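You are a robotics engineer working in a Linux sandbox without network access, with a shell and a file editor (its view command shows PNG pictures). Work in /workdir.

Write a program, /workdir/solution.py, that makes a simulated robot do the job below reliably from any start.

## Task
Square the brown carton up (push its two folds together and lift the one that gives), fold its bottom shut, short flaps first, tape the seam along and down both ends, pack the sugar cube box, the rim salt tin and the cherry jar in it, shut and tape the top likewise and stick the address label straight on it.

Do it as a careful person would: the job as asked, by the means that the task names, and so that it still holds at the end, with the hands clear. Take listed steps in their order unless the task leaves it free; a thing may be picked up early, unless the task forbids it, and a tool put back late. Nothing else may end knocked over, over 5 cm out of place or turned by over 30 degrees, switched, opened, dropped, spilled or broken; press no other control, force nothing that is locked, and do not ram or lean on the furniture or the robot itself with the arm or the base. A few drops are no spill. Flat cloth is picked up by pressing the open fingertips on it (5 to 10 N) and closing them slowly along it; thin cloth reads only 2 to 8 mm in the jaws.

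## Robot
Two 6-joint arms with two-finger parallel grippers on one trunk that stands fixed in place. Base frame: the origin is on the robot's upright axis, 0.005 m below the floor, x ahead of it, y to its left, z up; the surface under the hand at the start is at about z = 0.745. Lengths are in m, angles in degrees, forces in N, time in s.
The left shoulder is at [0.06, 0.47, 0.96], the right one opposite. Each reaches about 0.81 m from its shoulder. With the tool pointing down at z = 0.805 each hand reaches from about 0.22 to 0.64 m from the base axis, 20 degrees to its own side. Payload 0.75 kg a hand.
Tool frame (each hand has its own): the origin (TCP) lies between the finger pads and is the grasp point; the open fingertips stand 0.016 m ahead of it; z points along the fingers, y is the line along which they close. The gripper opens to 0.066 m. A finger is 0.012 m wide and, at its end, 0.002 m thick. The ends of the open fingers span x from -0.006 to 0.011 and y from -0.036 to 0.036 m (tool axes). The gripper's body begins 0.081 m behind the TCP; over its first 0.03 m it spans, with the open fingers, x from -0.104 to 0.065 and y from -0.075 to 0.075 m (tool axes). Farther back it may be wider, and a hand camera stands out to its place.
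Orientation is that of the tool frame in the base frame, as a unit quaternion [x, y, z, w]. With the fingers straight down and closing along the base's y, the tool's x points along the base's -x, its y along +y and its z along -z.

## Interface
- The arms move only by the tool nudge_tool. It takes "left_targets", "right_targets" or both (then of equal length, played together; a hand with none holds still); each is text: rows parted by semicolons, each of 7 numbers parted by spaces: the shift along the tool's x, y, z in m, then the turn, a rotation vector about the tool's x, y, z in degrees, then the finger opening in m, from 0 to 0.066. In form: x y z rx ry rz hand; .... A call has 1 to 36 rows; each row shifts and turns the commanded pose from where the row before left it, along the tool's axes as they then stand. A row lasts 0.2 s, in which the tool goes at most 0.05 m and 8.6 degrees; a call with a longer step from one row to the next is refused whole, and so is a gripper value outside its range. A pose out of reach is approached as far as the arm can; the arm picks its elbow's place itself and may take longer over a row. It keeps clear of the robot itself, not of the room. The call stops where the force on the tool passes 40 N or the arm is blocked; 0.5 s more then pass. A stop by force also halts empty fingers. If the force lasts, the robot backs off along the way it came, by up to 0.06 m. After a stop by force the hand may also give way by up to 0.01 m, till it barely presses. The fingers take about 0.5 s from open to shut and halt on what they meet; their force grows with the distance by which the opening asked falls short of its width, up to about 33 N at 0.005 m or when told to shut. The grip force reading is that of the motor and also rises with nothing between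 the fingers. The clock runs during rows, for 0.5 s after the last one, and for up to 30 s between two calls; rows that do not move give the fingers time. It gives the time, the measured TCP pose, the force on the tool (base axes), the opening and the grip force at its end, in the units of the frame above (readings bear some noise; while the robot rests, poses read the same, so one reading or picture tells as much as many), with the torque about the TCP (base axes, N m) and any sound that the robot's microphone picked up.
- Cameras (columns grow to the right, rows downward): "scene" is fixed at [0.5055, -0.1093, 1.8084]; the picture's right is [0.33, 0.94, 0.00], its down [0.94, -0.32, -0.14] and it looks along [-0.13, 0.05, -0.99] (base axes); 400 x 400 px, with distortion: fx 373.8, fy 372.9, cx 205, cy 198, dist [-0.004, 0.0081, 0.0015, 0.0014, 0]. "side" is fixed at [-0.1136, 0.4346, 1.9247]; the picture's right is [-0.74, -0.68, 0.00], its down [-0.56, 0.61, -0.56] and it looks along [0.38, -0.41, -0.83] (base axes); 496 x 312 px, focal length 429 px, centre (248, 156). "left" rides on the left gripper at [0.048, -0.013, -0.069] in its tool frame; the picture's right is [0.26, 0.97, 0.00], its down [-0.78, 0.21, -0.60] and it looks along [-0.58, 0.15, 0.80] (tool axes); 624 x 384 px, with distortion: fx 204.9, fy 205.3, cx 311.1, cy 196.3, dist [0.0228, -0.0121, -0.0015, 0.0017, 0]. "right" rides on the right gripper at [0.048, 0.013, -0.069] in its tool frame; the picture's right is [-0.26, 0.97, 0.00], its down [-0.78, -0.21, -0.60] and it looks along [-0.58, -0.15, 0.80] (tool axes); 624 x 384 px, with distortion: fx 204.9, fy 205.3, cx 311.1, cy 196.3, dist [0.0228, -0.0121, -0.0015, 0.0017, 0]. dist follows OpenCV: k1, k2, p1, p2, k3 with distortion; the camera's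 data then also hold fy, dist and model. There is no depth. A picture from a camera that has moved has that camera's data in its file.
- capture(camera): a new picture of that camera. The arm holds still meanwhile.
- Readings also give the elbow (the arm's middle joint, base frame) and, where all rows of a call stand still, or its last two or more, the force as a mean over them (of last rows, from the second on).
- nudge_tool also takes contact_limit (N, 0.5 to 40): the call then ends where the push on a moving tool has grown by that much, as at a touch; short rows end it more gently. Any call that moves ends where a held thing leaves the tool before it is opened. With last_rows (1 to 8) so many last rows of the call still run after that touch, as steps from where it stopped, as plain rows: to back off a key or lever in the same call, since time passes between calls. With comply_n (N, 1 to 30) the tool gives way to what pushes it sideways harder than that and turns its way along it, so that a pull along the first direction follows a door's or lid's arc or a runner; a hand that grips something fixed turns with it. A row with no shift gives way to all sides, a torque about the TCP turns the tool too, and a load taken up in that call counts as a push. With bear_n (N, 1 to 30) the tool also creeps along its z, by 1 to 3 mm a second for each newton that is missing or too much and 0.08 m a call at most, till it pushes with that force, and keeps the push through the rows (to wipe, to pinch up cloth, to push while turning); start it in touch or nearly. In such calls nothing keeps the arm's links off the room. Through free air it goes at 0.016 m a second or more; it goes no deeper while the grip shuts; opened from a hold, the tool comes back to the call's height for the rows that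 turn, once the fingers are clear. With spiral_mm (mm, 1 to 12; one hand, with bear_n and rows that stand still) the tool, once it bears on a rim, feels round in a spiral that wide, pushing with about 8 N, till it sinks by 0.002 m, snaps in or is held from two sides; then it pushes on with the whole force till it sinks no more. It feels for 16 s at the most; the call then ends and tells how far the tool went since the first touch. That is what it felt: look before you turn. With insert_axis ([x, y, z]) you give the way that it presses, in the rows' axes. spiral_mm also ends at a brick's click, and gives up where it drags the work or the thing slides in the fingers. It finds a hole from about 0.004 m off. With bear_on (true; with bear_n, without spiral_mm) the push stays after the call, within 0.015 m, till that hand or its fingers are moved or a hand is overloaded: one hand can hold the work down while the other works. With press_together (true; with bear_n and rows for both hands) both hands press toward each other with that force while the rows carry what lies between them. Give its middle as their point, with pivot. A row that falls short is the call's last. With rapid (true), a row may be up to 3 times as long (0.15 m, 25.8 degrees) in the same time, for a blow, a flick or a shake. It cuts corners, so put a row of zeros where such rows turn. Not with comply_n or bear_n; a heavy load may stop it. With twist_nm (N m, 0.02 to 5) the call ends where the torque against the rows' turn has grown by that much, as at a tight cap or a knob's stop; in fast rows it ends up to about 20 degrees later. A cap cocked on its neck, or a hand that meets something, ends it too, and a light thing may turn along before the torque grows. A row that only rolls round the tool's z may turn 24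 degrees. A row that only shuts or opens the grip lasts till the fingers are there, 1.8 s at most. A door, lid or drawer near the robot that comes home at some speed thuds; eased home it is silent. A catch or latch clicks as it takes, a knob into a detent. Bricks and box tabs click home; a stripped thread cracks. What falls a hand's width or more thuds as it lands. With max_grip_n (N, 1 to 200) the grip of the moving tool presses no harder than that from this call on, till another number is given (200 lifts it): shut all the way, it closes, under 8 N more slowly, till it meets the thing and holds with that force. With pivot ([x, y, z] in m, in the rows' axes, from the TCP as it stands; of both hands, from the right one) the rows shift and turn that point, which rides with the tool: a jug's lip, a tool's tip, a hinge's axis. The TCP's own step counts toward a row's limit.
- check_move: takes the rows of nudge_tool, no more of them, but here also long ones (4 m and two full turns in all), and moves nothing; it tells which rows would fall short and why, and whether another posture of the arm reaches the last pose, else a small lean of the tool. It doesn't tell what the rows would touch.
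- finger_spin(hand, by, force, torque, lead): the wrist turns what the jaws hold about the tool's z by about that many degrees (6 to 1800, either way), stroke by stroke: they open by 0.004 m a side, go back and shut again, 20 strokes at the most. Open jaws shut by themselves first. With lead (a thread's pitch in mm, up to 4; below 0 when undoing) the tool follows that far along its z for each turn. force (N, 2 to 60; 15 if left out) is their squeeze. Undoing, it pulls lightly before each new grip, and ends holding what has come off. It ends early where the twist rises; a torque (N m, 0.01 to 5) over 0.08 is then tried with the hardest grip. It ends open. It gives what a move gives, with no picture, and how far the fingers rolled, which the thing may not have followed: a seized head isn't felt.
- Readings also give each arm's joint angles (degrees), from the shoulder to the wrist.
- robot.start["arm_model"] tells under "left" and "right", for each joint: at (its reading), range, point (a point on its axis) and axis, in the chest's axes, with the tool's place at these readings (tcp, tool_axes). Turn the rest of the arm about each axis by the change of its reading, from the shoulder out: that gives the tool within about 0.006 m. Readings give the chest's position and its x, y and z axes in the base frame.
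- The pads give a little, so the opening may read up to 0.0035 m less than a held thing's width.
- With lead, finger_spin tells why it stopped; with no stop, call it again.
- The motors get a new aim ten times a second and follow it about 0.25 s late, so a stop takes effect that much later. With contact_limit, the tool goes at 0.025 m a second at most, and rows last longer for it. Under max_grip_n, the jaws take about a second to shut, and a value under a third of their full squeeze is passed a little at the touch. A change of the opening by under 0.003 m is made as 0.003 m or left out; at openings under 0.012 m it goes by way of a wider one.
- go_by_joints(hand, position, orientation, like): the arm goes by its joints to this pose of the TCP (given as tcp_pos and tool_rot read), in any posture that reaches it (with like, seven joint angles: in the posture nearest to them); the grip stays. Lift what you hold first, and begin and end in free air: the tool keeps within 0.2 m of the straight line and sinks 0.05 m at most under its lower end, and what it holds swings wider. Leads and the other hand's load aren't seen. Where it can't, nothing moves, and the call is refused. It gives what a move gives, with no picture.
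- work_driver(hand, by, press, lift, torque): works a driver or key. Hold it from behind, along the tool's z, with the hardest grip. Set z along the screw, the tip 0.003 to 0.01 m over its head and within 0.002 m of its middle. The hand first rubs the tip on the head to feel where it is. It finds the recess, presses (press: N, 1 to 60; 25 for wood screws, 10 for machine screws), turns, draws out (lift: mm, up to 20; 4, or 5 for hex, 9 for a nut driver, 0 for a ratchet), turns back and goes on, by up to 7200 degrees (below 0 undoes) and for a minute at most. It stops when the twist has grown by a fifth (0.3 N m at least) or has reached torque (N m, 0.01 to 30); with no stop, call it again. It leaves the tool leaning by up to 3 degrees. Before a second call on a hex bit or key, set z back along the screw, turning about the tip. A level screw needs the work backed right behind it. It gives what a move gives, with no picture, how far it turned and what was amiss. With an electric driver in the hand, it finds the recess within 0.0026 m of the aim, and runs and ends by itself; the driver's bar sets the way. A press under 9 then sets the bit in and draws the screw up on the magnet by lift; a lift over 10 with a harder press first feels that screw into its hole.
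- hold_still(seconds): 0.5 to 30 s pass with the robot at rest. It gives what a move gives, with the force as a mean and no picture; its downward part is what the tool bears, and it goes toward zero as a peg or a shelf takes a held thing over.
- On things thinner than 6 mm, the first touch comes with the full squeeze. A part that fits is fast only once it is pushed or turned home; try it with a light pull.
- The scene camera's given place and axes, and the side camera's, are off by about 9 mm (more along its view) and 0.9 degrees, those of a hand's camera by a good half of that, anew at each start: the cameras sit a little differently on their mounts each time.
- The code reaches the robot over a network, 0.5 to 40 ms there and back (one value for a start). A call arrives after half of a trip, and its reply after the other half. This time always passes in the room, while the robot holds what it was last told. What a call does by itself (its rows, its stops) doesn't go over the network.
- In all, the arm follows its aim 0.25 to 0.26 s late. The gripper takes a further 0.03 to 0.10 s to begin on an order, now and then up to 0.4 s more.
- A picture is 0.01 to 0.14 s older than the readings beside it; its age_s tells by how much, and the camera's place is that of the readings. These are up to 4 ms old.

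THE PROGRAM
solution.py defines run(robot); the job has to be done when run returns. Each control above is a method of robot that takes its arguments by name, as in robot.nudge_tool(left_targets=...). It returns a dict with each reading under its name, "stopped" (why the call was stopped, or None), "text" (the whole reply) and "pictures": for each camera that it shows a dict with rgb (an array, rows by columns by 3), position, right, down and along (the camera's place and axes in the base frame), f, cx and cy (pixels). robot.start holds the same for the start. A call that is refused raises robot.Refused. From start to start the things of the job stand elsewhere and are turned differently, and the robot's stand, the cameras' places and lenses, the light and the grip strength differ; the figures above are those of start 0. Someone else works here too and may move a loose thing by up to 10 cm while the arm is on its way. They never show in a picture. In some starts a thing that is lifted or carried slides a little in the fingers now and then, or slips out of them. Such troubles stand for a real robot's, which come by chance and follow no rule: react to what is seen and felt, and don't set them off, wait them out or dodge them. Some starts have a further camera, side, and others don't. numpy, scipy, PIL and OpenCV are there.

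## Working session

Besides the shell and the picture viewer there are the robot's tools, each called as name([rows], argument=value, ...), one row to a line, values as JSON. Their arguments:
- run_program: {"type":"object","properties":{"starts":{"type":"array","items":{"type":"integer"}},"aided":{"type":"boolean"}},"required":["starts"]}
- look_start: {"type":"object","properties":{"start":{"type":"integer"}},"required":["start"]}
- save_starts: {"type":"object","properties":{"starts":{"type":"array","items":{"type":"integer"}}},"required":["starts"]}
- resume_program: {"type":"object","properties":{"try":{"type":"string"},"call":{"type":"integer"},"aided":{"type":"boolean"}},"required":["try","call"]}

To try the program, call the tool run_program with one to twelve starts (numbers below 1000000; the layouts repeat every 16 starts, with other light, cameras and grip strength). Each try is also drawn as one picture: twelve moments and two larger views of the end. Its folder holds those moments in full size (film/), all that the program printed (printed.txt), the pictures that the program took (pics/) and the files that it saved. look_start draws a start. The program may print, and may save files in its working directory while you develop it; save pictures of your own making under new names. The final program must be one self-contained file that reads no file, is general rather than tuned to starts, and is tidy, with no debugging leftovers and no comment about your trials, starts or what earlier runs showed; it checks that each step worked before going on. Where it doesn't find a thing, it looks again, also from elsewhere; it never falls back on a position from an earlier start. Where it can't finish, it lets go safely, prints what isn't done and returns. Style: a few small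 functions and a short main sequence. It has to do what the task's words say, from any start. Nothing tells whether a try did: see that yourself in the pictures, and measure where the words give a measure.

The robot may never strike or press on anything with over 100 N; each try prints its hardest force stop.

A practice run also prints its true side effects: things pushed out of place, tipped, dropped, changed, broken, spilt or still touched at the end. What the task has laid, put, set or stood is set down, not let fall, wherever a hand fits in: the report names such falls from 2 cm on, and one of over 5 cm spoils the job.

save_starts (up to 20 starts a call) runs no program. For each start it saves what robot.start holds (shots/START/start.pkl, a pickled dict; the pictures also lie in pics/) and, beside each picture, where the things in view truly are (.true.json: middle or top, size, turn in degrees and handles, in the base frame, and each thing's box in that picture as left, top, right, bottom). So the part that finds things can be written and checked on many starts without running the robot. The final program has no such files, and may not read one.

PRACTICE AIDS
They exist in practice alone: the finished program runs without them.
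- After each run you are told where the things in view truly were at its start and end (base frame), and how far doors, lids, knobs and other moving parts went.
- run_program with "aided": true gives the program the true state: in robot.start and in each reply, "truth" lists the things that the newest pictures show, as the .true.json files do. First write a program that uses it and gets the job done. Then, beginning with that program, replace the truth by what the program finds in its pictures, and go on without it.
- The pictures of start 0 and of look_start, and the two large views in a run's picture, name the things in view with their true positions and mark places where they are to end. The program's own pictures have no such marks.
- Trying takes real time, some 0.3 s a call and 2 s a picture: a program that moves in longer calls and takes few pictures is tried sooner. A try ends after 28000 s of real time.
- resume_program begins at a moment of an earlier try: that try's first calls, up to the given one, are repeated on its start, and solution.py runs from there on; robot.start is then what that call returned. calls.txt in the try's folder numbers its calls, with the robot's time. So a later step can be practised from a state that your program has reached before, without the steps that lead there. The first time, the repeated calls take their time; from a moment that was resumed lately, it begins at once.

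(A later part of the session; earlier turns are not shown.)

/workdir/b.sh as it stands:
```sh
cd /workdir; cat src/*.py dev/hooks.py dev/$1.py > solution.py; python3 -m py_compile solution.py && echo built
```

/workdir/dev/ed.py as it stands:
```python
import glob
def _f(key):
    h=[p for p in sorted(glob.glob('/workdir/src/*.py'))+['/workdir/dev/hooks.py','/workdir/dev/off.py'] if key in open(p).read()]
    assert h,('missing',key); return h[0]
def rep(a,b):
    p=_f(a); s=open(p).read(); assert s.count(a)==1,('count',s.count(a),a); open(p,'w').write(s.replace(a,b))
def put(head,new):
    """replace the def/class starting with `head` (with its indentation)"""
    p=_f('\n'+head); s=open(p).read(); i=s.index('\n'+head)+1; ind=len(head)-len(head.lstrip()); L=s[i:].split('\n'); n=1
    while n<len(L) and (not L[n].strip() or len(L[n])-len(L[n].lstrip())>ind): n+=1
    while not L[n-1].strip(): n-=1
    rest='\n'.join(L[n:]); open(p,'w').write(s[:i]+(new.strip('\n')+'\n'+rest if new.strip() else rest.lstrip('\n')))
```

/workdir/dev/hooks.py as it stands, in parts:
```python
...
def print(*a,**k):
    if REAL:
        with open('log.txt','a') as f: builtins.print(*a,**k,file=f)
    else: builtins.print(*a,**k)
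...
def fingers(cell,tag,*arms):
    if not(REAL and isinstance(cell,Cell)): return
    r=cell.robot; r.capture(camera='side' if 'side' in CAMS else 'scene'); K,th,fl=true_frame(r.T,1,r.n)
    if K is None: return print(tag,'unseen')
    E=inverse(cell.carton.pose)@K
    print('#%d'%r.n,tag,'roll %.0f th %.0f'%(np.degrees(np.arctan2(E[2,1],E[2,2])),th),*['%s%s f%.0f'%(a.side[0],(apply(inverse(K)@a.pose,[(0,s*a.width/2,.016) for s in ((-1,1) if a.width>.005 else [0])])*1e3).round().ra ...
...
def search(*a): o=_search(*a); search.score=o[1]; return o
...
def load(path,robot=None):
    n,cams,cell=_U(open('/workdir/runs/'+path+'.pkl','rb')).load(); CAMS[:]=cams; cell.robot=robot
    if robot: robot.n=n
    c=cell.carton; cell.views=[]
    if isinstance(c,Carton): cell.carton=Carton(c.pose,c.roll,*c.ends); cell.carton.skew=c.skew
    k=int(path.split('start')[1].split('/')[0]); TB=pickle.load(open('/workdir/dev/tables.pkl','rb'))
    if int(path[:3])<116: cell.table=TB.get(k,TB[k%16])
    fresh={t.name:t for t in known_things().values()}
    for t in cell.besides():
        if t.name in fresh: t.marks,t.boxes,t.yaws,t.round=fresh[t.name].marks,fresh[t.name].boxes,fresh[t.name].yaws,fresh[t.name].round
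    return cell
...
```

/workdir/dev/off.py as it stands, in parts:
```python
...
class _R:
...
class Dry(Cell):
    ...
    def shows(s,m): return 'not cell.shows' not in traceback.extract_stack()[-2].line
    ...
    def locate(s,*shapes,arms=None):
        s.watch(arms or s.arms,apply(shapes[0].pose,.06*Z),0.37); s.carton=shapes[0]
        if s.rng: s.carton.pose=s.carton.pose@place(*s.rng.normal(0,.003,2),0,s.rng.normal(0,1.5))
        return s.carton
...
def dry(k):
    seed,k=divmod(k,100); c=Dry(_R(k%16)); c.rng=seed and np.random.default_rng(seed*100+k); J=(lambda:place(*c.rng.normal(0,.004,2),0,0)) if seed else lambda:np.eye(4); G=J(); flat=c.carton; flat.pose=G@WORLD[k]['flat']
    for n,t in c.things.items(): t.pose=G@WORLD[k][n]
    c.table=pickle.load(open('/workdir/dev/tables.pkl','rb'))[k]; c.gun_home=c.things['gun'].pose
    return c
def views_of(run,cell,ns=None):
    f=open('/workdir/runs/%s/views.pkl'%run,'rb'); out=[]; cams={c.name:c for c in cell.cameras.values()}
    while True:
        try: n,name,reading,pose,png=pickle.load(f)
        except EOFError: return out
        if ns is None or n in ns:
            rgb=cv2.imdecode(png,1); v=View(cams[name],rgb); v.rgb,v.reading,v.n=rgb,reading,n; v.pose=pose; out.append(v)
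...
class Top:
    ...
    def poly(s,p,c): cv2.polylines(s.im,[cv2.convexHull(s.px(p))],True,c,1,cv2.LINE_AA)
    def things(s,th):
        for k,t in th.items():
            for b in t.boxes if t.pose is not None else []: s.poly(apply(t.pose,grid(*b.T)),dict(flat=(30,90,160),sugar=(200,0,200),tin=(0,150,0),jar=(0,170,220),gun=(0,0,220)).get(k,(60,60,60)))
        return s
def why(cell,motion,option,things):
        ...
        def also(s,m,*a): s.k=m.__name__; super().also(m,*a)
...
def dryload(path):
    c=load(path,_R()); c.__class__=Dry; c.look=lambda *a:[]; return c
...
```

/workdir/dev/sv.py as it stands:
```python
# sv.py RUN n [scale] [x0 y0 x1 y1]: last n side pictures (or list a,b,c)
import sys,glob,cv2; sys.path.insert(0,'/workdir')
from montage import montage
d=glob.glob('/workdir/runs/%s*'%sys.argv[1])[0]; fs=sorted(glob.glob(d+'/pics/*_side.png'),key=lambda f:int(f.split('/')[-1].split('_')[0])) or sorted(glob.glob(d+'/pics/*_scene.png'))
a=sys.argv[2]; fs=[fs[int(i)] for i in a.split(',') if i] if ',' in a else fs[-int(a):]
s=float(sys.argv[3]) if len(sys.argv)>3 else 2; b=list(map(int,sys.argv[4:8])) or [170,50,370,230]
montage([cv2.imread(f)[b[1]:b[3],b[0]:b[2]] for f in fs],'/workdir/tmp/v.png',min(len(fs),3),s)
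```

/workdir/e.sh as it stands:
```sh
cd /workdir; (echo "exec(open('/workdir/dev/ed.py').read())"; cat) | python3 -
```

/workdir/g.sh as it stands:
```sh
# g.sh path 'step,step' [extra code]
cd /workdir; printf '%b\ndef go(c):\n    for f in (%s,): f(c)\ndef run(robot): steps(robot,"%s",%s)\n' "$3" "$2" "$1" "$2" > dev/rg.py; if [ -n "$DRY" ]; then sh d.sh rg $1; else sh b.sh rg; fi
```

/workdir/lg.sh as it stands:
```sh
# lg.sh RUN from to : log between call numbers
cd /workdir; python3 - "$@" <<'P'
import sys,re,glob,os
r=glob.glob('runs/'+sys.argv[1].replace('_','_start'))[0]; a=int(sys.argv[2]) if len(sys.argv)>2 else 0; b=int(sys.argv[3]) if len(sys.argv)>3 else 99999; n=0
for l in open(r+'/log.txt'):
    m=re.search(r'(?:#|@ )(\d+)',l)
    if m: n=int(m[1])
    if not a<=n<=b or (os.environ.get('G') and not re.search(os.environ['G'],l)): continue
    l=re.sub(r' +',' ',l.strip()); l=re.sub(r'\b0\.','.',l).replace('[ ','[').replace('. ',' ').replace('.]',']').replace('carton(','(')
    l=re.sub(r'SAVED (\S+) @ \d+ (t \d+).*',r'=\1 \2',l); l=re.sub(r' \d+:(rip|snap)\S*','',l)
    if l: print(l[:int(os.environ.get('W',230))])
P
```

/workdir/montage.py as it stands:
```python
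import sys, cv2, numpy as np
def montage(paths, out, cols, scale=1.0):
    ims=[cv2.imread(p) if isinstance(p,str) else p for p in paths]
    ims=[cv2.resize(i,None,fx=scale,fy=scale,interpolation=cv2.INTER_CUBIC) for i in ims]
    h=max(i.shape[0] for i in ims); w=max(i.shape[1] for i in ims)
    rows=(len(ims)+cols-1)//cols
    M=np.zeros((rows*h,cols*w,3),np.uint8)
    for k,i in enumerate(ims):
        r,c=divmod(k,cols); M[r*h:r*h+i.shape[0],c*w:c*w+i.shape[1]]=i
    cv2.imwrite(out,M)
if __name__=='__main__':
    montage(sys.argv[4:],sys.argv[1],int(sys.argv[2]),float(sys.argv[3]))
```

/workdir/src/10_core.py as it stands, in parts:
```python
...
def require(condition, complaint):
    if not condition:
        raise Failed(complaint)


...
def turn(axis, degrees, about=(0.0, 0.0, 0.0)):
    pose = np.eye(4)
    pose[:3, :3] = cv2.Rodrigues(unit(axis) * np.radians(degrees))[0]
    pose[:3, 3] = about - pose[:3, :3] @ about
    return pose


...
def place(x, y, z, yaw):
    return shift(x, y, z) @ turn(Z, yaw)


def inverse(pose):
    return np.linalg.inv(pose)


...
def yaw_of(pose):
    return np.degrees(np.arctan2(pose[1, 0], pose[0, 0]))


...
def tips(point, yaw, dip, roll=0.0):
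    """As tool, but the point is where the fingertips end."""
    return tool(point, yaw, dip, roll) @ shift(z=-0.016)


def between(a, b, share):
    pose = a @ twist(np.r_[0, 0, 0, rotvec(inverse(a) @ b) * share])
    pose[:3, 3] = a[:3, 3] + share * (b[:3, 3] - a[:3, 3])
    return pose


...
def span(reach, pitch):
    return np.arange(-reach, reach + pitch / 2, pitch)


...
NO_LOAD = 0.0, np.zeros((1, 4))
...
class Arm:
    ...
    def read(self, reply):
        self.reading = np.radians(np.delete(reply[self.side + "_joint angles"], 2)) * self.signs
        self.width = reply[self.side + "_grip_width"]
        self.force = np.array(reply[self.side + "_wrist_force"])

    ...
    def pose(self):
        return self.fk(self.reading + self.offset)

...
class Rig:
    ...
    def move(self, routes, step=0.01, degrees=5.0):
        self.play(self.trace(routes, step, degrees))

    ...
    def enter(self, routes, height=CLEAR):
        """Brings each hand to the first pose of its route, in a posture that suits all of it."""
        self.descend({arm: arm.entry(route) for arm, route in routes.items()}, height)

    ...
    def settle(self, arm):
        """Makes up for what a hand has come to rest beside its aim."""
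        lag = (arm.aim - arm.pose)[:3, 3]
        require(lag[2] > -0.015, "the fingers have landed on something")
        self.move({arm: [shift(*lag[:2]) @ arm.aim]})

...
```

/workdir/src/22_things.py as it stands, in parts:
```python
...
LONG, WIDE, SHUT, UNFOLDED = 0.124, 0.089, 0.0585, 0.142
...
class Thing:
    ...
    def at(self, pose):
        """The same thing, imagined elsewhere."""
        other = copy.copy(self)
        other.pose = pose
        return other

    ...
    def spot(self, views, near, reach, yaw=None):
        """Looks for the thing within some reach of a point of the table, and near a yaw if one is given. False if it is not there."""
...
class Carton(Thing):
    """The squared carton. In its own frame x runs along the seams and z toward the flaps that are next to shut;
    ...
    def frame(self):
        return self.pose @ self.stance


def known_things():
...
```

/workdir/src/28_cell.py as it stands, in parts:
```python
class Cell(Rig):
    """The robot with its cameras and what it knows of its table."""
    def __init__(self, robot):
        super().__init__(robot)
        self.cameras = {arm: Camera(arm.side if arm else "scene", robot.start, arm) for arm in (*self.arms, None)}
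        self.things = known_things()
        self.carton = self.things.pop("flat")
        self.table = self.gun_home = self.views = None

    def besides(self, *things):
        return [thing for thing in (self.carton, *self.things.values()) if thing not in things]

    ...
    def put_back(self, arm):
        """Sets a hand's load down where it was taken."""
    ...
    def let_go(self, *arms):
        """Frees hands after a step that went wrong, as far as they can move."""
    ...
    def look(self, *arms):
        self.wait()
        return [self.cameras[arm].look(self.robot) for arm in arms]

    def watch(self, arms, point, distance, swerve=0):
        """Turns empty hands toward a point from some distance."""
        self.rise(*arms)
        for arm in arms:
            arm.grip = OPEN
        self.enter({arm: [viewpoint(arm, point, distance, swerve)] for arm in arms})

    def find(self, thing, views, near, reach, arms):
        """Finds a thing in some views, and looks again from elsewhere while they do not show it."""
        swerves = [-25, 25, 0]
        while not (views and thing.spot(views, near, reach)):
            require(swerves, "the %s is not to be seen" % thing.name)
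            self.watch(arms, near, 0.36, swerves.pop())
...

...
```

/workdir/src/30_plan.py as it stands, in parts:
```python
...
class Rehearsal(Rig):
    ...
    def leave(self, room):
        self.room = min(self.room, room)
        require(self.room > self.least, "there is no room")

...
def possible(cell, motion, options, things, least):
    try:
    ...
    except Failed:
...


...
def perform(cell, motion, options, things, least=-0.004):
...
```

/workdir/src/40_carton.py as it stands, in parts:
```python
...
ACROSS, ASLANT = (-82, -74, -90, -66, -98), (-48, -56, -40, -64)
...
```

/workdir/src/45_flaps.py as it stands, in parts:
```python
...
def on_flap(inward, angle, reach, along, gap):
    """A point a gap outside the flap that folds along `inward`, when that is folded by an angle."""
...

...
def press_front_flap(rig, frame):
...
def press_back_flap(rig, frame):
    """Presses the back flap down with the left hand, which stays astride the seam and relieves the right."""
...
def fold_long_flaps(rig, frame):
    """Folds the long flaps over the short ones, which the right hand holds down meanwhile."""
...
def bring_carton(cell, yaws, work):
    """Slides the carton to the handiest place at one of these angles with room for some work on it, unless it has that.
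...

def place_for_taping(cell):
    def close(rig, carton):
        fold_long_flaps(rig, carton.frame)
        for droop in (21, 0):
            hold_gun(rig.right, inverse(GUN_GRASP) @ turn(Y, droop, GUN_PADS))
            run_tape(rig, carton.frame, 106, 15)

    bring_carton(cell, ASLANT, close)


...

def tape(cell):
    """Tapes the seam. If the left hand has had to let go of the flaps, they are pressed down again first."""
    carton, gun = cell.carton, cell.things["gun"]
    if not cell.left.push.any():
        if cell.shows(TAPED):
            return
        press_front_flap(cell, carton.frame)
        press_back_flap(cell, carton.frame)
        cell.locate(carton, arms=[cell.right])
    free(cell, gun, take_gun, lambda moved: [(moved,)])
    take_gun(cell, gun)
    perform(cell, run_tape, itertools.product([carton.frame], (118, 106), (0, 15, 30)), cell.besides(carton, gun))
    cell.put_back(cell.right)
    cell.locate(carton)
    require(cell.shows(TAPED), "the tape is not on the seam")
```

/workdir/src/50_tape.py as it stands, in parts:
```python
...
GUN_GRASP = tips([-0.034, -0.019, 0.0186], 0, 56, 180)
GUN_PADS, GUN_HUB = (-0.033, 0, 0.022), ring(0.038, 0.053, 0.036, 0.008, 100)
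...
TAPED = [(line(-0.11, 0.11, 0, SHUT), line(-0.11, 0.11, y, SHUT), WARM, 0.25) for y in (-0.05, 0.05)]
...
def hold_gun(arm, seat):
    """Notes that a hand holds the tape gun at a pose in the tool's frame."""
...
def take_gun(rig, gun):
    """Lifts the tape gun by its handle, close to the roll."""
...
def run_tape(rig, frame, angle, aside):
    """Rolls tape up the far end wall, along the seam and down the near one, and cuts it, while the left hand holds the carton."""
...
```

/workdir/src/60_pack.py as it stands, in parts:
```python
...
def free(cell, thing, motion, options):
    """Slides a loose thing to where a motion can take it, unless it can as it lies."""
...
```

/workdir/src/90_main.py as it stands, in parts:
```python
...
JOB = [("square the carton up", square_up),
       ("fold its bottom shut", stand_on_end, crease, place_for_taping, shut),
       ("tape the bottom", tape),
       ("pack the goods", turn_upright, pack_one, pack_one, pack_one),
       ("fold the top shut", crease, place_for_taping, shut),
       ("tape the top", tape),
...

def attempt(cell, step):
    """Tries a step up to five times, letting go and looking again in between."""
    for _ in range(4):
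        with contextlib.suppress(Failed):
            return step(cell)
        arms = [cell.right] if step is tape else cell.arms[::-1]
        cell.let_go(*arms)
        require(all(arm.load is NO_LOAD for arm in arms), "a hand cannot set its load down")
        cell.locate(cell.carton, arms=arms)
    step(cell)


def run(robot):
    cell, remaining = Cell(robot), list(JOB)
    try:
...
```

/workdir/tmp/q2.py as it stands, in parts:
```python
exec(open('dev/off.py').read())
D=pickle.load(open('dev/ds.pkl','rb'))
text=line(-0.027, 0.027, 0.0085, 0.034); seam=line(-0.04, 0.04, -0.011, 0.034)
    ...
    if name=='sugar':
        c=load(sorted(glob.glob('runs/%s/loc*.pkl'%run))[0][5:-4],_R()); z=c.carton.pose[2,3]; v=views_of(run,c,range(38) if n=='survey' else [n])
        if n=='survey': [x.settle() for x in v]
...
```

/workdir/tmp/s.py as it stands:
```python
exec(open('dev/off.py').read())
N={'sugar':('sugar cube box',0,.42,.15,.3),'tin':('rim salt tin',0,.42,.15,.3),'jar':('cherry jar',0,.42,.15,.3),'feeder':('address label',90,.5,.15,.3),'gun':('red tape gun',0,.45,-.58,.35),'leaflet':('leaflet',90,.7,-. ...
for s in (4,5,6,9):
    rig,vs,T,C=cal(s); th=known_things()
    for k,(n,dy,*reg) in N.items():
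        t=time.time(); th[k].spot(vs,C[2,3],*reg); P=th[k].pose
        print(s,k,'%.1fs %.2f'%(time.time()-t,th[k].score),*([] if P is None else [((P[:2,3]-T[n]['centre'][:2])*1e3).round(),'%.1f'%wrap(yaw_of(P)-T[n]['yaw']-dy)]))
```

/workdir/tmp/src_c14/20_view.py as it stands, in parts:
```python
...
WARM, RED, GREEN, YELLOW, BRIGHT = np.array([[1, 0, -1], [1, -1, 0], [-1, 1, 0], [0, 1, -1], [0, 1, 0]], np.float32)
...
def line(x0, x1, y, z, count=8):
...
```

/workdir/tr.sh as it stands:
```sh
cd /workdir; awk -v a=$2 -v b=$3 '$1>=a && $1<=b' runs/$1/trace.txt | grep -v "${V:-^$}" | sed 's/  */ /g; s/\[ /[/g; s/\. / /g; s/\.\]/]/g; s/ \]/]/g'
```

```bash
cd /workdir && cp -r src tmp/src_c15 && cat po.sh tmp/p.py par.sh; sh po.sh 9 | grep -E -A1 '^(106|125|307|309) ' | sed 's/NO move_it_away[^;]*; //g' | cut -c1-1500
```

```text
cd /workdir; grep -v "^$" tmp/o.txt | python3 -c "
import sys,re
for blk in sys.stdin.read().split('== ')[1:]:
    k=blk.split()[0]; out=[]
    for it in re.split(r'[;\n]',blk[len(k):]):
        it=it.strip(); m=[int(x) for x in re.findall(r'=(-?\d+)',it)]; t=re.findall(r' (\d+)s ',it)
        if (m and min(m)<${1:-6}) or it.startswith(('FAIL','NO','OK','!')) or 'drag' in it or 'Error' in it or (t and int(t[0])>25): out.append(re.sub(r'\b0\.','.',it)[:130])
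    print(k,'; '.join(out))"
exec(open('dev/off.py').read())
for k in map(int,sys.argv[1:]):
    c=dry(k); print('\n==',k,end=' '); t0=time.time()
    try:
        for _,*fs in JOB:
            for f in fs: f(c)
        print('OK %d'%(time.time()-t0))
    except Failed as e: print('FAIL',e,[x.name for x in traceback.extract_tb(e.__traceback__)][1:])
cd /workdir; P=$1; shift; L=${@:-0 1 2 3 4 5 6 7 8 9 10 11 12 13 14 15 23 25 31 33 41 58}; rm -f tmp/o_*.txt; echo $L | tr ' ' '\n' | xargs -P2 -I{} sh -c "python3 $P {} > tmp/o_{}.txt 2>&1"; for k in $L; do cat tmp/o_$k.txt; done
106 ?open_the_carton 8s [(.360 -.155 -5) .06] slide_flat=7 jar/r15=9; slide_flat 4s [(.337 -.088 -8) (.360 -.155 -5) .009 15 98 -.035] base/r15=7; ?open_flat 3s [(.356 -.151 -5) 0 .03] base/box=5 jar/r15=9; ?stand_it_up 182s no; stand_it_up 9s [(.351 -.171 -98) (.360 -.180 -90) [.012 .03] .02 0] base/box=2; ?stand_it_up 0s [(.351 -.171 -98) (.360 -.180 -90) [.012 .03] .02 0] base/box=2 gun/r35=8; ?stand_it_up 0s [(.351 -.171 -98) (.360 -.180 -90) [.012 .03] .02 0] base/box=2; ?stand_it_up 0s [(.351 -.171 -98) (.360 -.180 -90) [.012 .03] .02 0] base/box=2; NO work_on_the_carton [(.380 -.180 -48) 1] there is no room to slide=-1000 leaflet/r31=-23 base/r15=-19 leaflet/box=0 leaflet/r28=; NO work_on_the_carton [(.380 -.180 -48) .5] slide=-27 leaflet/r31=-23 base/r15=-19 leaflet/box=0 leaflet/r28=6; FAIL there is no room to work on the carton ['place_for_taping', 'bring_carton', 'make_room', 'choose', 'choose', 'rehearse']
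107 ?stand_it_up 148s no; stand_it_up 144s [(.379 -.103 -95) (.380 -.180 -82) [.012 .03] .02 0] jar/box=-1; move_it_away 1s [(.330 .000 0)] remove=6; remove 0s [move_good jar(.564 .014 -137) (.330 .000 180) 0 90 62] carton/r30=6; ?room_to_crease 0s [(.382 -.178 -77)] crease_short_flaps=8; ?work_on_the_carton 1s [(.420 -.180 -48) 1] base/r15=8; ?close 0s [(.424 -.184 -52)] base/r15=8; run_tape 0s [(.421 -.184 -53) 118 0] base/r15=8; OK 559
--
125 move_it_away 2s [(.330 .000 0)] remove=3; remove 1s [move_good tin(.363 .228 69) (.330 .000 40) 0 180 75] carton/r30=8 carton/r15=10; ?work_on_the_carton 3s [(.380 -.205 -56) 1] slide=5 base/r15=5; slide 0s [(.355 -.197 -85) (.380 -.205 -56) 1 45 30] joint=5; NO remove [shove_gun gun(.418 -.651 -10) (.358 -.651 -10) 0] table=-8; FAIL there is no room to remove ['return_gun', 'perform', 'choose', 'choose', 'rehearse']
131 move_it_away 1s [(.360 .030 0)] remove=4; remove 0s [move_good tin(.571 .019 -62) (.360 .030 0) 0 0 62] joint=4; move_it_away 1s [(.360 .060 60)] move_good=5; remove 0s [drag_good box(.557 .161 112) (.360 .060 60) 0 270 83]; move_good 0s [box(.360 .060 60) (.387 -.181 -80) 1 0 76 .23] walls/r15=5; OK 14
--
307 ?stand_it_up 77s no; NO stand_it_up [carton(.384 -.093 -95) carton(.380 -.180 -82) [.012 .03] .02 0] jar/box=-5; FAIL there is no room to stand it up ['stand_on_end', 'make_room', 'choose', 'choose', 'rehearse']
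308 ?work_on_the_carton 5s [(.380 -.180 -82) 1] roll_over=7; ?turn_it_over 0s [(.375 -.178 -83)] roll_over=7; roll_over 0s [(.375 -.178 -83) (.375 -.178 -83) [.006 -.036] .02 0] tin/r15=7; move_it_away 6s [(.330 .000 0)] remove=7 move_good=10; remove 1s [move_good tin(.373 .017 179) (.330 .000 180) 0 120 62] carton/r30=7 feeder/r14=10; ?work_on_the_carton 4s [(.380 -.205 -56) 1] base/r15=3 base/r35=8; ?work_on_the_carton 4s [(.380 -.205 -56) 1] base/r15=3 base/r35=8; ?close 0s [(.376 -.202 -56)] base/r15=0 base/r35=6; run_tape 0s [(.376 -.202 -56) 118 0] base/r15=3; OK 29
309 NO open_the_carton [(.380 -.180 5) .06] slide_flat=-7; FAIL there is no room to open the carton ['square_up', 'lay_out', 'make_room', 'choose', 'choose', 'rehearse']
310 ?open_the_carton 7s [(.360 -.180 5) .06] slide_flat=3; slide_flat 1s [(.300 -.144 17) (.360 -.180 5) .009 0 98 0] gun/r14=3 base/r15=3; ?work_on_the_carton 4s [(.340 -.180 -82) 1] roll_over=6 slide=10; ?turn_it_over 0s [(.340 -.182 -81)] roll_over=6; roll_over 0s [(.340 -.182 -81) (.340 -.182 -81) [.006 -.036] .02 0] tin/r15=6; remove 0s [drag_good box(.254 .181 -98) (.300 .090 -90) 0 90 90] base/r15=9; move_it_away 3s [(.330 .000 0)] remove=4; remove 1s [move_good jar(.342 .258 -133) (.330 .000 -140) 0 0 75] carton/r15=4; work_on_the_carton 6s [(.380 -.205 -56) 1] slide=1 base/r15=3 base/r35=4; ?work_on_the_carton 0s [(.380 -.205 -56) 1] base/r15=3 base/r35=4; slide 0s [(.336 -.196 -82) (.380 -.205 -56) 1 30 25] feeder/r15=1; ?close 0s [(.387 -.201 -56)] base/r15=3 base/r35=4; run_tape 0s [(.390 -.202 -56) 118 0] base/r15=3; work_on_the_carton 4s [(.380 -.180 -48) 1] stick_label=0; ?work_on_the_carton 0s [(.380 -.180 -48) 1] stick_label=0; work_on_the_carton 4s [(.380 -.180 -48) 1] stick_label=0; ?work_on_the_carton 0s [(.380 -.180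 -48) 1] stick_label=0; ?room_to_label 0s [(.383 -.180 -47)] stick_label=0; stick_label 0s [feeder(.434 .077 5) (.383 -.180 -47) 90] avoid=0 base/r35=0 base/r33=2; OK 69
```

```bash
cd /workdir && cat > tmp/a.py <<'E'
exec(open('dev/off.py').read())
ims=[]
for k in (6,7,9,25):
    c=dry(k); t=Top(400,str(k)).things(dict(c.things,flat=c.carton)); t.poly(np.c_[c.table[:,0],0*c.table[:,0,0]],(0,200,0)); ims.append(t.im)
cv2.imwrite('tmp/v.png',np.vstack([np.hstack(ims[:2]),np.hstack(ims[2:])]))
E
python3 tmp/a.py; tail -20 dev/off.py
```

```text
    t=time.time(); options,o2=itertools.tee(options)
    try: o=_choose(cell,motion,options,things,*a)
    except Failed: o=next(o2); print('NO',motion.__name__,fmt(o),why(cell,motion,o,things)); raise
    print('%s %.0fs'%(motion.__name__,time.time()-t),fmt(o).replace('carton',''),why(cell,motion,o,things),end='; '); return o

def survey_of(run):
    k=int(run.split('start')[1]); c=Cell(_R(k))
    if run[:3]=='056':
        ds,T=pickle.load(open('/workdir/runs/%s/views.pkl'%run,'rb')); cams={a and a.side:k for a,k in c.cameras.items()}; vs=[]
        for d in ds: v=View(cams[d['arm']],d['rgb']); v.rgb=d['rgb']; v.reading=d.get('reading'); v.settle(); vs.append(v)
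        return c,vs
    vs=views_of(run,c,range(38)); [v.settle() for v in vs]; return c,vs
def dryload(path):
    c=load(path,_R()); c.__class__=Dry; c.look=lambda *a:[]; return c
def upto(k,n,quiet=True):
    import io
    c=dry(k); fs=[f for _,*g in JOB for f in g]
    with contextlib.redirect_stdout(io.StringIO()):
        for f in fs[:n]: f(c)
    return c
```

View /workdir/tmp/v.png

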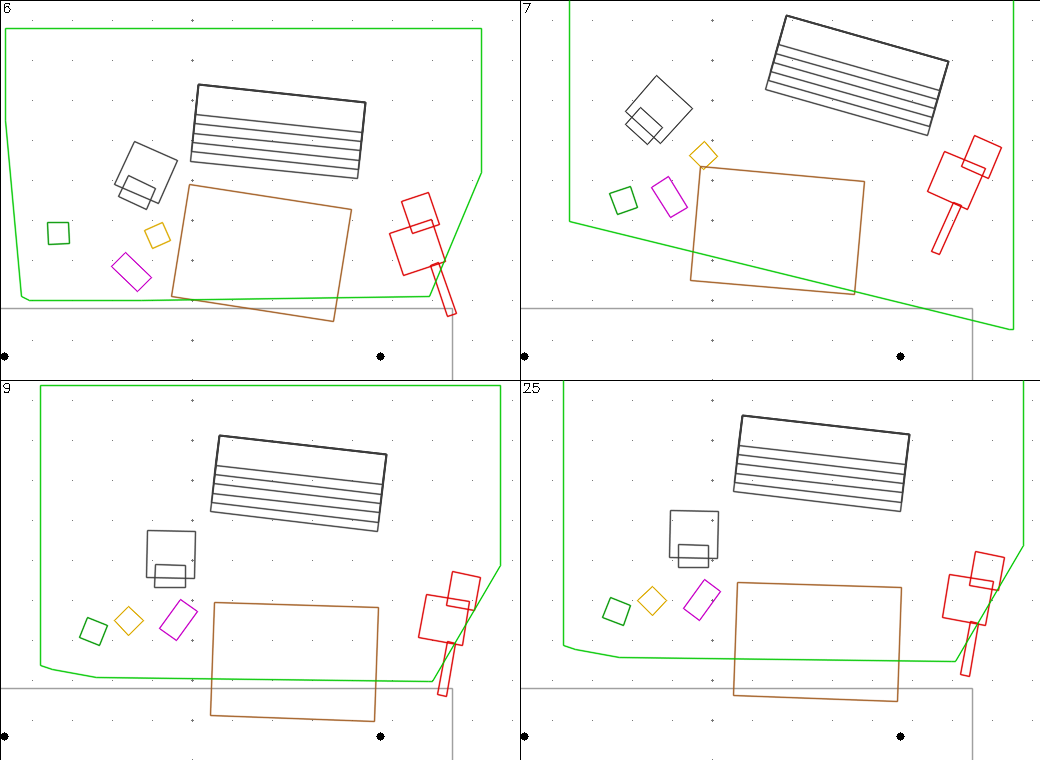

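```bash
cd /workdir && sh e.sh <<'E'
put("    def find(", '''    def find(self, thing, views, near, reach, arms):
        """Finds a thing in several views, and looks again from elsewhere while they do not show it."""
        swerves = [-25, 25, 0]
        while not (len(views) > 1 and thing.spot(views, near, reach)):
            require(swerves, "the %s is not to be seen" % thing.name)
            self.watch(arms, near, 0.36, swerves.pop())
            views += self.look(*arms, None)
''')
rep('''        before = thing.pose
        seen = thing.spot(self.look(arm), before[:3, 3], 0.06, yaw_of(before))
''','''        before, views = thing.pose, self.look(arm)
        seen = thing.spot(views, before[:3, 3], 0.06, yaw_of(before))
''')
rep("self.find(thing, [], before[:3, 3], 0.2, [arm])","self.find(thing, views, before[:3, 3], 0.2, [arm])")
E
grep -n "def find" -A18 src/28_cell.py | head -24
cat > tmp/a.py <<'E'
exec(open('dev/off.py').read())
D=[d for d in pickle.load(open('dev/ds.pkl','rb')) if d[0]=='sugar']
s=known_things()['sugar']; text=line(-0.027,0.027,0.0085,0.034)
blank=np.c_[np.sign(text[:,0])*0.039,text[:,1:]]
M={'old':s.marks,'new':s.marks+[(blank,text,BRIGHT,0.1)]}
cases=[('117_start28',ns,(.335,-.019,-87)) for ns in([451,452],[483,484],[445,451,452],[477,483,484],[477])]
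cases+=[(d[1],range(38) if d[2]=='survey' else [d[2]],d[3]) for d in D[::3]]
R={k:[] for k in M}
for run,ns,(x,y,w) in cases:
    c=load(sorted(glob.glob('runs/%s/loc*.pkl'%run))[0][5:-4],_R()); z=c.carton.pose[2,3]; v=views_of(run,c,ns)
    if len(ns)>9: [u.settle() for u in v]
    for k,m in M.items():
        a=search(v,m,z,x+span(.004,.004),y+span(.004,.004),w+span(4,4))[1]; b=search(v,m,z,x+span(.028,.007),y+span(.028,.007),w+180+span(4,4))[1]
        R[k].append((len(v),a,b))
for k,r in R.items():
    print(k,np.round(r[:5],2).tolist()); r=np.array(r[5:])
    for sel in (r[:,0]>5,r[:,0]==1): print('  n',sel.sum(),'true min/med',r[sel,1].min().round(2),np.median(r[sel,1]).round(2),'flip max',r[sel,2].max().round(2),'margin min',(r[sel,1]-r[sel,2]).min().round(2))
E
time python3 tmp/a.py
```

```text
86:    def find(self, thing, views, near, reach, arms):
87-        """Finds a thing in several views, and looks again from elsewhere while they do not show it."""
88-        swerves = [-25, 25, 0]
89-        while not (len(views) > 1 and thing.spot(views, near, reach)):
90-            require(swerves, "the %s is not to be seen" % thing.name)
91-            self.watch(arms, near, 0.36, swerves.pop())
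92-            views += self.look(*arms, None)
93-
94-    def confirm(self, arm, thing):
95-        """Takes a last look at a thing under the hand. Fails, after finding it anew, if it has been moved."""
96-        before, views = thing.pose, self.look(arm)
97-        seen = thing.spot(views, before[:3, 3], 0.06, yaw_of(before))
98-        if not seen or np.any(np.greater(apart(before, thing.pose), (0.018, 12))):
99-            self.find(thing, views, before[:3, 3], 0.2, [arm])
100-            raise Failed("the %s has been moved" % thing.name)
101-
102-    def locate(self, *shapes, arms=None):
103-        """Finds the carton near where it should be, in the one of these shapes that fits best."""
104-        arms, views = arms or self.arms, []
--
153:def find_table(views, things):
154-    """An outline around the things that keeps well inside the table, which is paler than card and than the floor."""
155-    middles = np.array([thing.pose[:3, 3] for thing in things])
156-    xs, ys = (np.arange(row.min() - reach, row.max() + reach, 0.01) for row, reach in zip(middles.T, (0.25, 0.14)))
old [[2.0, 0.36, 0.61], [2.0, 0.59, 0.6], [3.0, 0.41, 0.52], [3.0, 0.69, 0.44], [1.0, 0.9, 0.53]]
  n 20 true min/med 0.77 0.85 flip max 0.62 margin min 0.21
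  n 26 true min/med 0.69 0.83 flip max 0.87 margin min -0.15
new [[2.0, 0.34, 0.61], [2.0, 0.59, 0.55], [3.0, 0.39, 0.53], [3.0, 0.68, 0.4], [1.0, 0.88, 0.56]]
  n 20 true min/med 0.8 0.86 flip max 0.64 margin min 0.17
  n 26 true min/med 0.72 0.85 flip max 0.87 margin min -0.12
real	0m27.621s
user	0m26.747s
sys	0m0.816s
```

```bash
cd /workdir && sh e.sh <<'E'
rep("        self.room = min(self.room, room)\n        require(self.room > self.least","        self.room = min(self.room, room + self.cell.daring)\n        require(self.room > self.least")
rep("        self.table = self.gun_home = self.views = None\n","        self.table = self.gun_home = self.views = None\n        self.daring = 0.0\n")
put("def attempt(",'''def attempt(cell, step):
    """Tries a step up to five times, letting go and looking again in between. Where room was short, it makes do with less."""
    cell.daring = 0.0
    for _ in range(4):
        try:
            return step(cell)
        except Failed as trouble:
            cell.daring += 0.002 * isinstance(trouble, Cramped)
        arms = [cell.right] if step is tape else cell.arms[::-1]
        cell.let_go(*arms)
        require(all(arm.load is NO_LOAD for arm in arms), "a hand cannot set its load down")
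        cell.locate(cell.carton, arms=arms)
    step(cell)
''')
put("def place_for_taping(",'''def room_to_tape(rig, carton):
    """Counts the room for taping with a gun that may droop in the fingers."""
    for droop in (22, 0):
        hold_gun(rig.right, inverse(GUN_GRASP) @ turn(Y, droop, GUN_PADS))
        rig.also(run_tape, tapings(carton))


def place_for_taping(cell):
    """Brings the carton to where it can be shut, and taped even if the shutting shifts it a little."""
    def close(rig, carton):
        fold_long_flaps(rig, carton.frame)
        for stray in (place(0.004, 0.012, 0, 4), np.eye(4)):
            room_to_tape(rig, carton.at(carton.pose @ stray))

    bring_carton(cell, ASLANT, close)
''')
put("def tape(",'''def tape(cell):
    """Tapes the seam. If the left hand has to let go of the flaps, the carton is placed anew and they are pressed down again."""
    carton, gun = cell.carton, cell.things["gun"]
    if cell.left.push.any() and not possible(cell, room_to_tape, [(carton,)], cell.besides(carton, gun), -0.004):
        cell.let_go(cell.left)
    if not cell.left.push.any():
        if cell.shows(TAPED):
            return
        place_for_taping(cell)
        press_front_flap(cell, carton.frame)
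        press_back_flap(cell, carton.frame)
        cell.locate(carton, arms=[cell.right])
    free(cell, gun, take_gun, lambda moved: [(moved,)])
    take_gun(cell, gun)
    perform(cell, run_tape, tapings(carton), cell.besides(carton, gun))
    cell.put_back(cell.right)
    cell.locate(carton)
    require(cell.shows(TAPED), "the tape is not on the seam")
''')
rep("def room_to_tape(",'''def tapings(carton):
    return itertools.product([carton.frame], (118, 106), (0, 15, 30))


def room_to_tape(''')
rep("    c=cell.carton; cell.views=[]\n","    c=cell.carton; cell.views=[]; cell.daring=0\n")
E
sed -n '/^def possible/,/^def survey_of/p' dev/off.py | head -12
cat > tmp/p.py <<'E'
exec(open('dev/off.py').read())
_lg=Cell.let_go
def lg(s,*a): print('!RETRY',end='; '); _lg(s,*a)
Cell.let_go=lg
for k in map(int,sys.argv[1:]):
    c=dry(k); print('\n==',k,end=' '); t0=time.time()
    try:
        for _,*fs in JOB:
            for f in fs: attempt(c,f)
        print('OK %d'%(time.time()-t0))
    except Failed as e: print('FAIL',e,[x.name for x in traceback.extract_tb(e.__traceback__)][1:])
E
DRY=1 sh g.sh 117_start31/shut243 'tape' 2>&1 | tail -12 | cut -c1-600; cat d.sh
```

```text
  File "/workdir/src/50_tape.py", line 84, in roller_at
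    hand, push = roller @ inverse(seat @ ROLLER), np.array([push_x, 0, push_z])
                                  ~~~~~^~~~~~~~
ValueError: matmul: Input operand 0 does not have enough dimensions (has 0, gufunc core with signature (n?,k),(k,m?)->(n?,m?) requires 1)
built
# d.sh rN path : dry-run go(cell)
cd /workdir; python3 -c "
exec(open('dev/off.py').read()); exec(open('dev/$1.py').read()); go(dryload('$2')); print('dry ok')" 2>&1 | tail -${3:-4} && sh b.sh $1
```

```bash
cd /workdir && sh e.sh <<'E'
put("def room_to_tape(",'''def room_to_tape(rig, *way):
    """Counts the room for taping with a gun that may droop in the fingers."""
    for droop in (22, 0):
        hold_gun(rig.right, inverse(GUN_GRASP) @ turn(Y, droop, GUN_PADS))
        run_tape(rig, *way)
''')
rep('''        for stray in (place(0.004, 0.012, 0, 4), np.eye(4)):
            room_to_tape(rig, carton.at(carton.pose @ stray))''','''        for stray in (np.eye(4), place(0.004, 0.012, 0, 4)):
            room_to_tape(rig, carton.frame @ stray, 106, 15)''')
rep("possible(cell, room_to_tape, [(carton,)], cell","possible(cell, room_to_tape, tapings(carton), cell")
E
DRY=1 sh g.sh 117_start31/shut243 'tape' 2>&1 | tail -12 | cut -c1-900
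```

```text
 ?room_to_tape 0s no;dry ok
built
```

```bash
cd /workdir && sh g.sh 117_start31/shut243 'relook,tape' 'def relook(c): c.locate(c.carton,arms=[c.right])'; (sh par.sh tmp/p.py 106 307 309 125 206 0 1 2 3 4 5 6 7 8 9 10 11 12 13 14 15 23 25 31 33 41 58 > tmp/o.txt 2>&1 &)
```

```text
built
```

resume_program(try="117_start31", call=243, aided=true)

```text
start 31: the program ran to its end; ended at 572 s after 77 calls; force stops 0; side effects: gift gun is still touched; picture: runs/118_start31/film.png
truly, at the start (base frame, m): brown carton middle [0.398, -0.13, 0.752], turned -97.0 degrees; sugar cube box middle [0.557, 0.156, 0.767], turned 112.0 degrees; brown carton inside top [0.349, -0.124, 0.838], turned -97.0 degrees; rim salt tin middle [0.571, 0.014, 0.767], turned -62.0 degrees; cherry jar middle [0.415, 0.119, 0.78], turned 146.0 degrees; address label middle [0.661, 0.15, 0.825], turned -109.0 degrees; brown carton left bottom flap middle [0.308, -0.084, 0.759], turned to 0.0 degrees (shut 90.0, open 0.0); brown carton front bottom flap middle [0.3, -0.118, 0.752], turned to 0.0 degrees (shut 90.0, open 0.0); brown carton left wall middle [0.402, -0.095, 0.759], turned to 2.0 degrees (shut 90.0, open 0.0); brown carton back bottom flap middle [0.279, -0.287, 0.761], turned to 0.0 degrees (shut 90.0, open 0.0); brown carton back wall middle [0.377, -0.299, 0.761], turned to 178.0 degrees (shut 90.0, open 0.0); brown carton left top flap middle [0.497, -0.107, 0.759], turned to 0.0 degrees (shut 90.0, open 0.0); brown carton front top flap middle [0.496, -0.142, 0.752], turned to 0.0 degrees (shut 90.0, open 0.0); brown carton back top flap middle [0.476, -0.311, 0.761], turned to 0.0 degrees (shut 90.0, open 0.0); label feeder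 middle [0.686, 0.141, 0.787], turned -109.0 degrees
truly, at the end (base frame, m): brown carton middle [0.399, -0.341, 0.891], turned -53.0 degrees; sugar cube box middle [0.557, 0.156, 0.767], turned 112.0 degrees; brown carton inside top [0.468, -0.288, 0.941], turned -53.0 degrees; rim salt tin middle [0.571, 0.014, 0.767], turned -62.0 degrees; cherry jar middle [0.413, 0.15, 0.78], turned 144.0 degrees; address label middle [0.661, 0.15, 0.825], turned -109.0 degrees; red tape gun middle [0.45, -0.537, 0.858], turned -5.0 degrees; brown carton left wall middle [0.394, -0.191, 0.891], turned to 90.0 degrees (shut 90.0, open 0.0); brown carton left bottom flap middle [0.42, -0.226, 0.945], turned to 87.4 degrees (shut 90.0, open 0.0); brown carton left top flap middle [0.394, -0.191, 0.796], turned to 0.0 degrees (shut 90.0, open 0.0); brown carton front bottom flap middle [0.426, -0.32, 0.974], turned to 52.0 degrees (shut 90.0, open 0.0); brown carton back bottom flap middle [0.51, -0.256, 0.974], turned to 51.7 degrees (shut 90.0, open 0.0); brown carton back wall middle [0.537, -0.236, 0.891], turned to 90.0 degrees (shut 90.0, open 0.0); brown carton right wall middle [0.542, -0.385, 0.891], turned to 90.0 degrees (shut 90.0, open 0.0); brown carton front top flap middle [0.399, -0.341, 0.793], turned to 0.1 degrees (shut 90.0, open 0.0); brown carton right top flap middle [0.542, -0.385, 0.796], turned to -0.0 degrees (shut 90.0, open 0.0)
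truly, parts that move: brown carton left bottom flap turns from 90 (shut) to 0 (open) degrees: 0 at the start, 0 to 107.6 on the way, 87.4 at the end; brown carton front bottom flap turns from 90 (shut) to 0 (open) degrees: 0 at the start, -0.3 to 90 on the way, 52 at the end; brown carton left wall turns from 90 (shut) to 0 (open) degrees: 2 at the start, 2 to 135 on the way, 90 at the end; brown carton back bottom flap turns from 90 (shut) to 0 (open) degrees: 0 at the start, 0 to 90 on the way, 51.7 at the end; brown carton back wall turns from 90 (shut) to 0 (open) degrees: 178 at the start, 45 to 178 on the way, 90 at the end; brown carton left top flap turns from 90 (shut) to 0 (open) degrees: 0 at the start, 0 to 0 on the way, 0 at the end; brown carton front top flap turns from 90 (shut) to 0 (open) degrees: 0 at the start, 0 to 2.1 on the way, 0.1 at the end; brown carton back top flap turns from 90 (shut) to 0 (open) degrees: 0 at the start, -0.2 to 1.2 on the way, 1.2 at the end
```

```bash
cd /workdir && W=300 sh lg.sh 118_31; sh tr.sh 118_start31 250 330 | cut -c1-140 | awk 'NR%1==0' | grep -v "rise\|swing" | head -40; python3 dev/sv.py 118_start31 6 0.7
```

```text
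#250 LOC (.418 -.175 -39) moved (.003 .002 2) skew -3 hits [137] err [3 -6 -1] yaw -.6 roll 0 tilt -.0 th 92 fl 89 89 90 90 | 0 ? 1 0
=relook250 t 458
?room_to_tape 0s no; shows .13
?close 0s no; ?work_on_the_carton 3s [(.400 -.205 -56) 1] room 10; plan slide 0s room 15 [(.418 -.175 -39) (.400 -.205 -56) 1 9 45]
#272 felt roll -0 th 90 l[-123 2 35] f22 r[130 -23 30 129 43 30] f28 lag 8
#274 felt roll 0 th 90 l[-122 3 34] f13 r[130 -28 30 129 38 30] f28 lag 8
#276 carried roll 0 th 90 l[-123 4 34] f10 r[129 -28 29 128 38 30] f22 lag 8
#286 LOC (.399 -.208 -56) moved (.002 -.003 -0) skew 2 hits [191] err [ -5 -1] yaw -.8 roll 0 tilt .0 th 90 fl 87 87 51 51 | 0 ? 0 0
?close 1s [(.399 -.208 -56)] room 15;#292 press_ r[-2 - 3] err [104 6 -1] yaw 4.5 roll 0 tilt .0 th 90 fl 89 89 86 51 | 0 ? 0 0
#306 LOC (.471 -.283 -52) moved (.102 .018 4) skew 0 hits [157] err [2 -5 -1] yaw -1.0 roll -0 tilt -.0 th 90 fl 87 87 52 51 | 0 ? 0 1
?take_gun 0s [gun(.458 -.530 -6)] room 7; spot gun .96 (.455 -.531 -4) [1 6] 2
#318 gun believed [1 - 18] -19.6 true [-4 -7 20] in -1.1 out -19.5 w 21.7
FAILED there is no room to run tape ['tape', 'perform', 'choose', 'choose', 'rehearse']
#319 err [2 -5 -1] yaw -1.0 roll 0 tilt -.0 th 90 fl 87 ? 52 51 | 0 0 0 ?
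=fail t 572
251 jaws l[348 -129 967] e[0.5 -1.4 4.4] f[5 -9 8] w65.8
252 let_go l[344 -105 993] e[1.2 0.5 1.8] f[9 -18 -2] w65.8
258 descend l[290 -74 929] e[-2 -3.1 4.9] f[-3 12 5] w0.0 r[539 -279 941] e[-3.5 -2.3 4.1] f[-18 -4 -2] w66.1
259 carry l[304 -83 929] e[-1 -1.3 4.8] f[-4 14 4] w0.0 r[527 -265 935] e[-2.1 0.6 -1.2] f[30 8 2] w66.1
260 feel l[305 -84 928] e[-0.8 -1.1 3.8] f[-4 13 4] w0.0 r[526 -266 936] e[-1.9 -0.2 -0.3] f[30 8 2] w66.1
261 feel l[306 -85 929] e[-0.5 -1.3 4.4] f[-3 14 4] w0.0 r[526 -265 936] e[-1.8 -0.1 -0.4] f[31 8 3] w66.1
262 feel l[307 -86 929] e[-0.4 -1.7 4.7] f[-3 13 4] w0.0 r[525 -265 936] e[-1.7 -0.9 -0.6] f[30 8 2] w66.1
263 feel l[307 -87 929] e[-1.1 -2 4.7] f[-3 14 4] w0.0 r[524 -264 936] e[-1.9 -0.9 -0.8] f[20 5 -1] w66.1
264 feel l[307 -87 929] e[-1.9 -1.3 4.7] f[-4 14 4] w0.0 r[523 -264 937] e[-1.8 -0.8 0] f[29 8 2] w66.1
265 feel l[308 -88 930] e[-1.7 -2.1 5.3] f[-3 15 4] w0.0 r[522 -263 936] e[-2.1 -0.8 -0.5] f[30 8 2] w66.1
266 feel l[309 -89 929] e[-1.4 -2.6 4.5] f[-5 15 4] w0.0 r[522 -262 937] e[-1.9 -0.6 0.6] f[30 8 2] w66.1
267 feel l[309 -90 930] e[-2 -2.7 5.3] f[-5 16 5] w0.0 r[522 -262 937] e[-1.2 -1.2 -0.1] f[31 8 2] w66.1
268 feel l[309 -91 929] e[-2.6 -3.2 4.8] f[-6 15 6] w0.0 r[522 -264 938] e[-0.2 -3.4 0.8] f[32 5 2] w66.1
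269 feel l[309 -92 929] e[-3.4 -3.4 4.7] f[-7 17 5] w0.0 r[522 -264 937] e[0.3 -4.4 -0.1] f[32 6 2] w66.1
270 feel l[309 -92 929] e[-4.2 -3.3 5.1] f[-7 17 5] w0.0 r[521 -265 936] e[0.5 -5.5 -0.2] f[33 5 2] w66.1
271 feel l[309 -94 929] e[-5.4 -3.8 4.6] f[-9 20 4] w0.0 r[522 -266 936] e[2.1 -7.2 -0.4] f[28 3 0] w66.1
273 carry l[312 -91 928] e[-3.8 -1.7 3.7] f[-1 -11 -7] w0.0 r[510 -281 936] e[1.2 -7.7 -0.9] f[28 4 1] w66.1
275 carry l[323 -94 928] e[-1.3 -0.7 3.2] f[0 -8 -6] w0.0 r[474 -322 936] e[0.9 -8.7 -0.9] f[22 0 0] w66.1
277 carry l[305 -67 925] e[-1.5 -1 0.6] f[5 -14 -8] w0.0 r[490 -341 938] e[-1.6 -0.3 1.4] f[-18 -1 -3] w66.1
282 descend l[305 -12 1111] e[0.4 2.7 -4.2] f[0 -2 6] w65.5 r[232 -338 1114] e[-0.4 -1.7 -1.4] f[-4 0 6] w66.1
289 descend l[305 -12 1111] e[0.4 2.7 -4.2] f[-4 5 0] w65.5 r[244 -226 1028] e[-1.1 1.7 -1.8] f[-2 1 7] w30.1
291 press_front_ l[305 -12 1111] e[0.5 2.5 -5.1] f[-3 6 -1] w65.5 r[403 -264 968] e[-1.2 1.8 2.7] f[-12 -6 0] w30.1
295 descend l[409 -112 1033] e[-0.3 -0.1 3.3] f[2 -2 5] w65.5
296 press_back_f l[355 -148 966] e[-0 0 3.7] f[2 -2 6] w65.5
297 bear l[354 -147 954] e[-1.3 0.3 -7.7] f[2 -2 5] w65.5
298 bear l[353 -146 943] e[-2 1.8 -19.1] f[-2 5 2] w65.5
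303 descend l[353 -146 943] e[-2 1.8 -19.1] f[1 0 4] w65.5 r[229 -340 1115] e[-1.8 -1.3 -0.8] f[0 -2 6] w66.1
309 descend l[353 -146 943] e[-2 1.8 -19.1] f[1 0 3] w65.5 r[385 -543 931] e[1.4 -1.3 -0.7] f[-11 3 0] w45.1
312 take_gun l[353 -146 943] e[-2 1.8 -19.1] f[1 -2 4] w65.5 r[407 -544 778] e[-3.9 2 -3.5] f[-5 3 7] w45.1
313 settle l[353 -146 943] e[-2 1.8 -19.1] f[1 0 4] w65.5 r[414 -549 779] e[-0.6 -0.8 -2.3] f[-10 4 5] w45.1
314 jaws l[353 -146 943] e[-2 1.8 -19.1] f[1 0 3] w65.5 r[414 -549 779] e[-0.4 -0.7 -2.5] f[-11 3 6] w21.7
315 take_gun l[353 -146 943] e[-2 1.8 -19.1] f[1 -1 4] w65.5 r[410 -546 870] e[-1.3 0.2 -1.6] f[1 2 -13] w21.7
```

View /workdir/tmp/v.png

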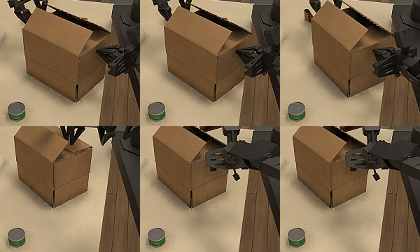

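```bash
cd /workdir && cat > tmp/a.py <<'E'
exec(open('dev/off.py').read())
c=dryload('117_start31/shut243'); c.let_go(c.left)
def pf(rig,frame,first,along,d0):
    right = rig.right
    route = [frame @ tips(on_flap(Y, angle, np.interp(angle, (40, 70), (0.071, 0.062)), np.interp(angle, (70, 80), (along, 0.05)), gap),
                          90, max(d0,np.interp(angle, (0, 60, 80, 90), (45, 60, 60, 80))))
             for angle, gap in ((first, 0.04), *((angle, 0.002) for angle in range(first, 91, 10)))]
    right.grip = 0.03
    rig.enter({right: route}, frame[2, 3] + 0.19)
    rig.move({right: route})
for ends in ((UNFOLDED,SHUT),(SHUT,SHUT)):
  for p in ((.38,-.18,-48),(.4,-.205,-56),(.36,-.205,-48),(.36,-.23,-60),(.42,-.155,-42)):
    K=Carton(place(p[0],p[1],.745,p[2]),0,*ends); print(p,[why(c,pf,(K.frame,*o),[]) for o in((0,-.07,0),(40,.05,0),(40,.05,70),(40,.05,80))])
E
python3 tmp/a.py | sed 's/the right arm does not reach=-1000/X/g'
```

```text
(0.38, -0.18, -48) ['', '', '', '']
(0.4, -0.205, -56) ['', '', '', '']
(0.36, -0.205, -48) ['', '', '', '']
(0.36, -0.23, -60) ['', '', '', '']
(0.42, -0.155, -42) ['', '', '', '']
(0.38, -0.18, -48) ['', '', '', '']
(0.4, -0.205, -56) ['', '', '', '']
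(0.36, -0.205, -48) ['', '', '', '']
(0.36, -0.23, -60) ['', '', '', '']
(0.42, -0.155, -42) ['', '', '', '']
```

```bash
cd /workdir && sh e.sh <<'E'
put("def press_front_flap(",'''def press_front_flap(rig, frame, along):
    """Presses the front flap down with the right hand, which begins at some place along it and ends clear of the left."""
    right = rig.right
    route = [frame @ tips(on_flap(Y, angle, np.interp(angle, (40, 70), (0.071, 0.062)), np.interp(angle, (70, 80), (along, 0.05)), gap),
                          90, np.interp(angle, (0, 60, 80, 90), (45, 60, 60, 80)))
             for angle, gap in ((0, 0.04), *((angle, 0.002) for angle in range(0, 91, 10)))]
    right.grip = 0.03
    rig.enter({right: route}, frame[2, 3] + 0.19)
    rig.move({right: route})
''')
rep("    press_front_flap(rig, frame)\n","    press_front_flap(rig, frame, -0.07)\n")
rep("press_front_flap(cell, carton.frame)","press_front_flap(cell, carton.frame, 0.05)")
E
sh g.sh 117_start31/shut243 'relook,tape' 'def relook(c): c.locate(c.carton,arms=[c.right])'
```

```text
built
```

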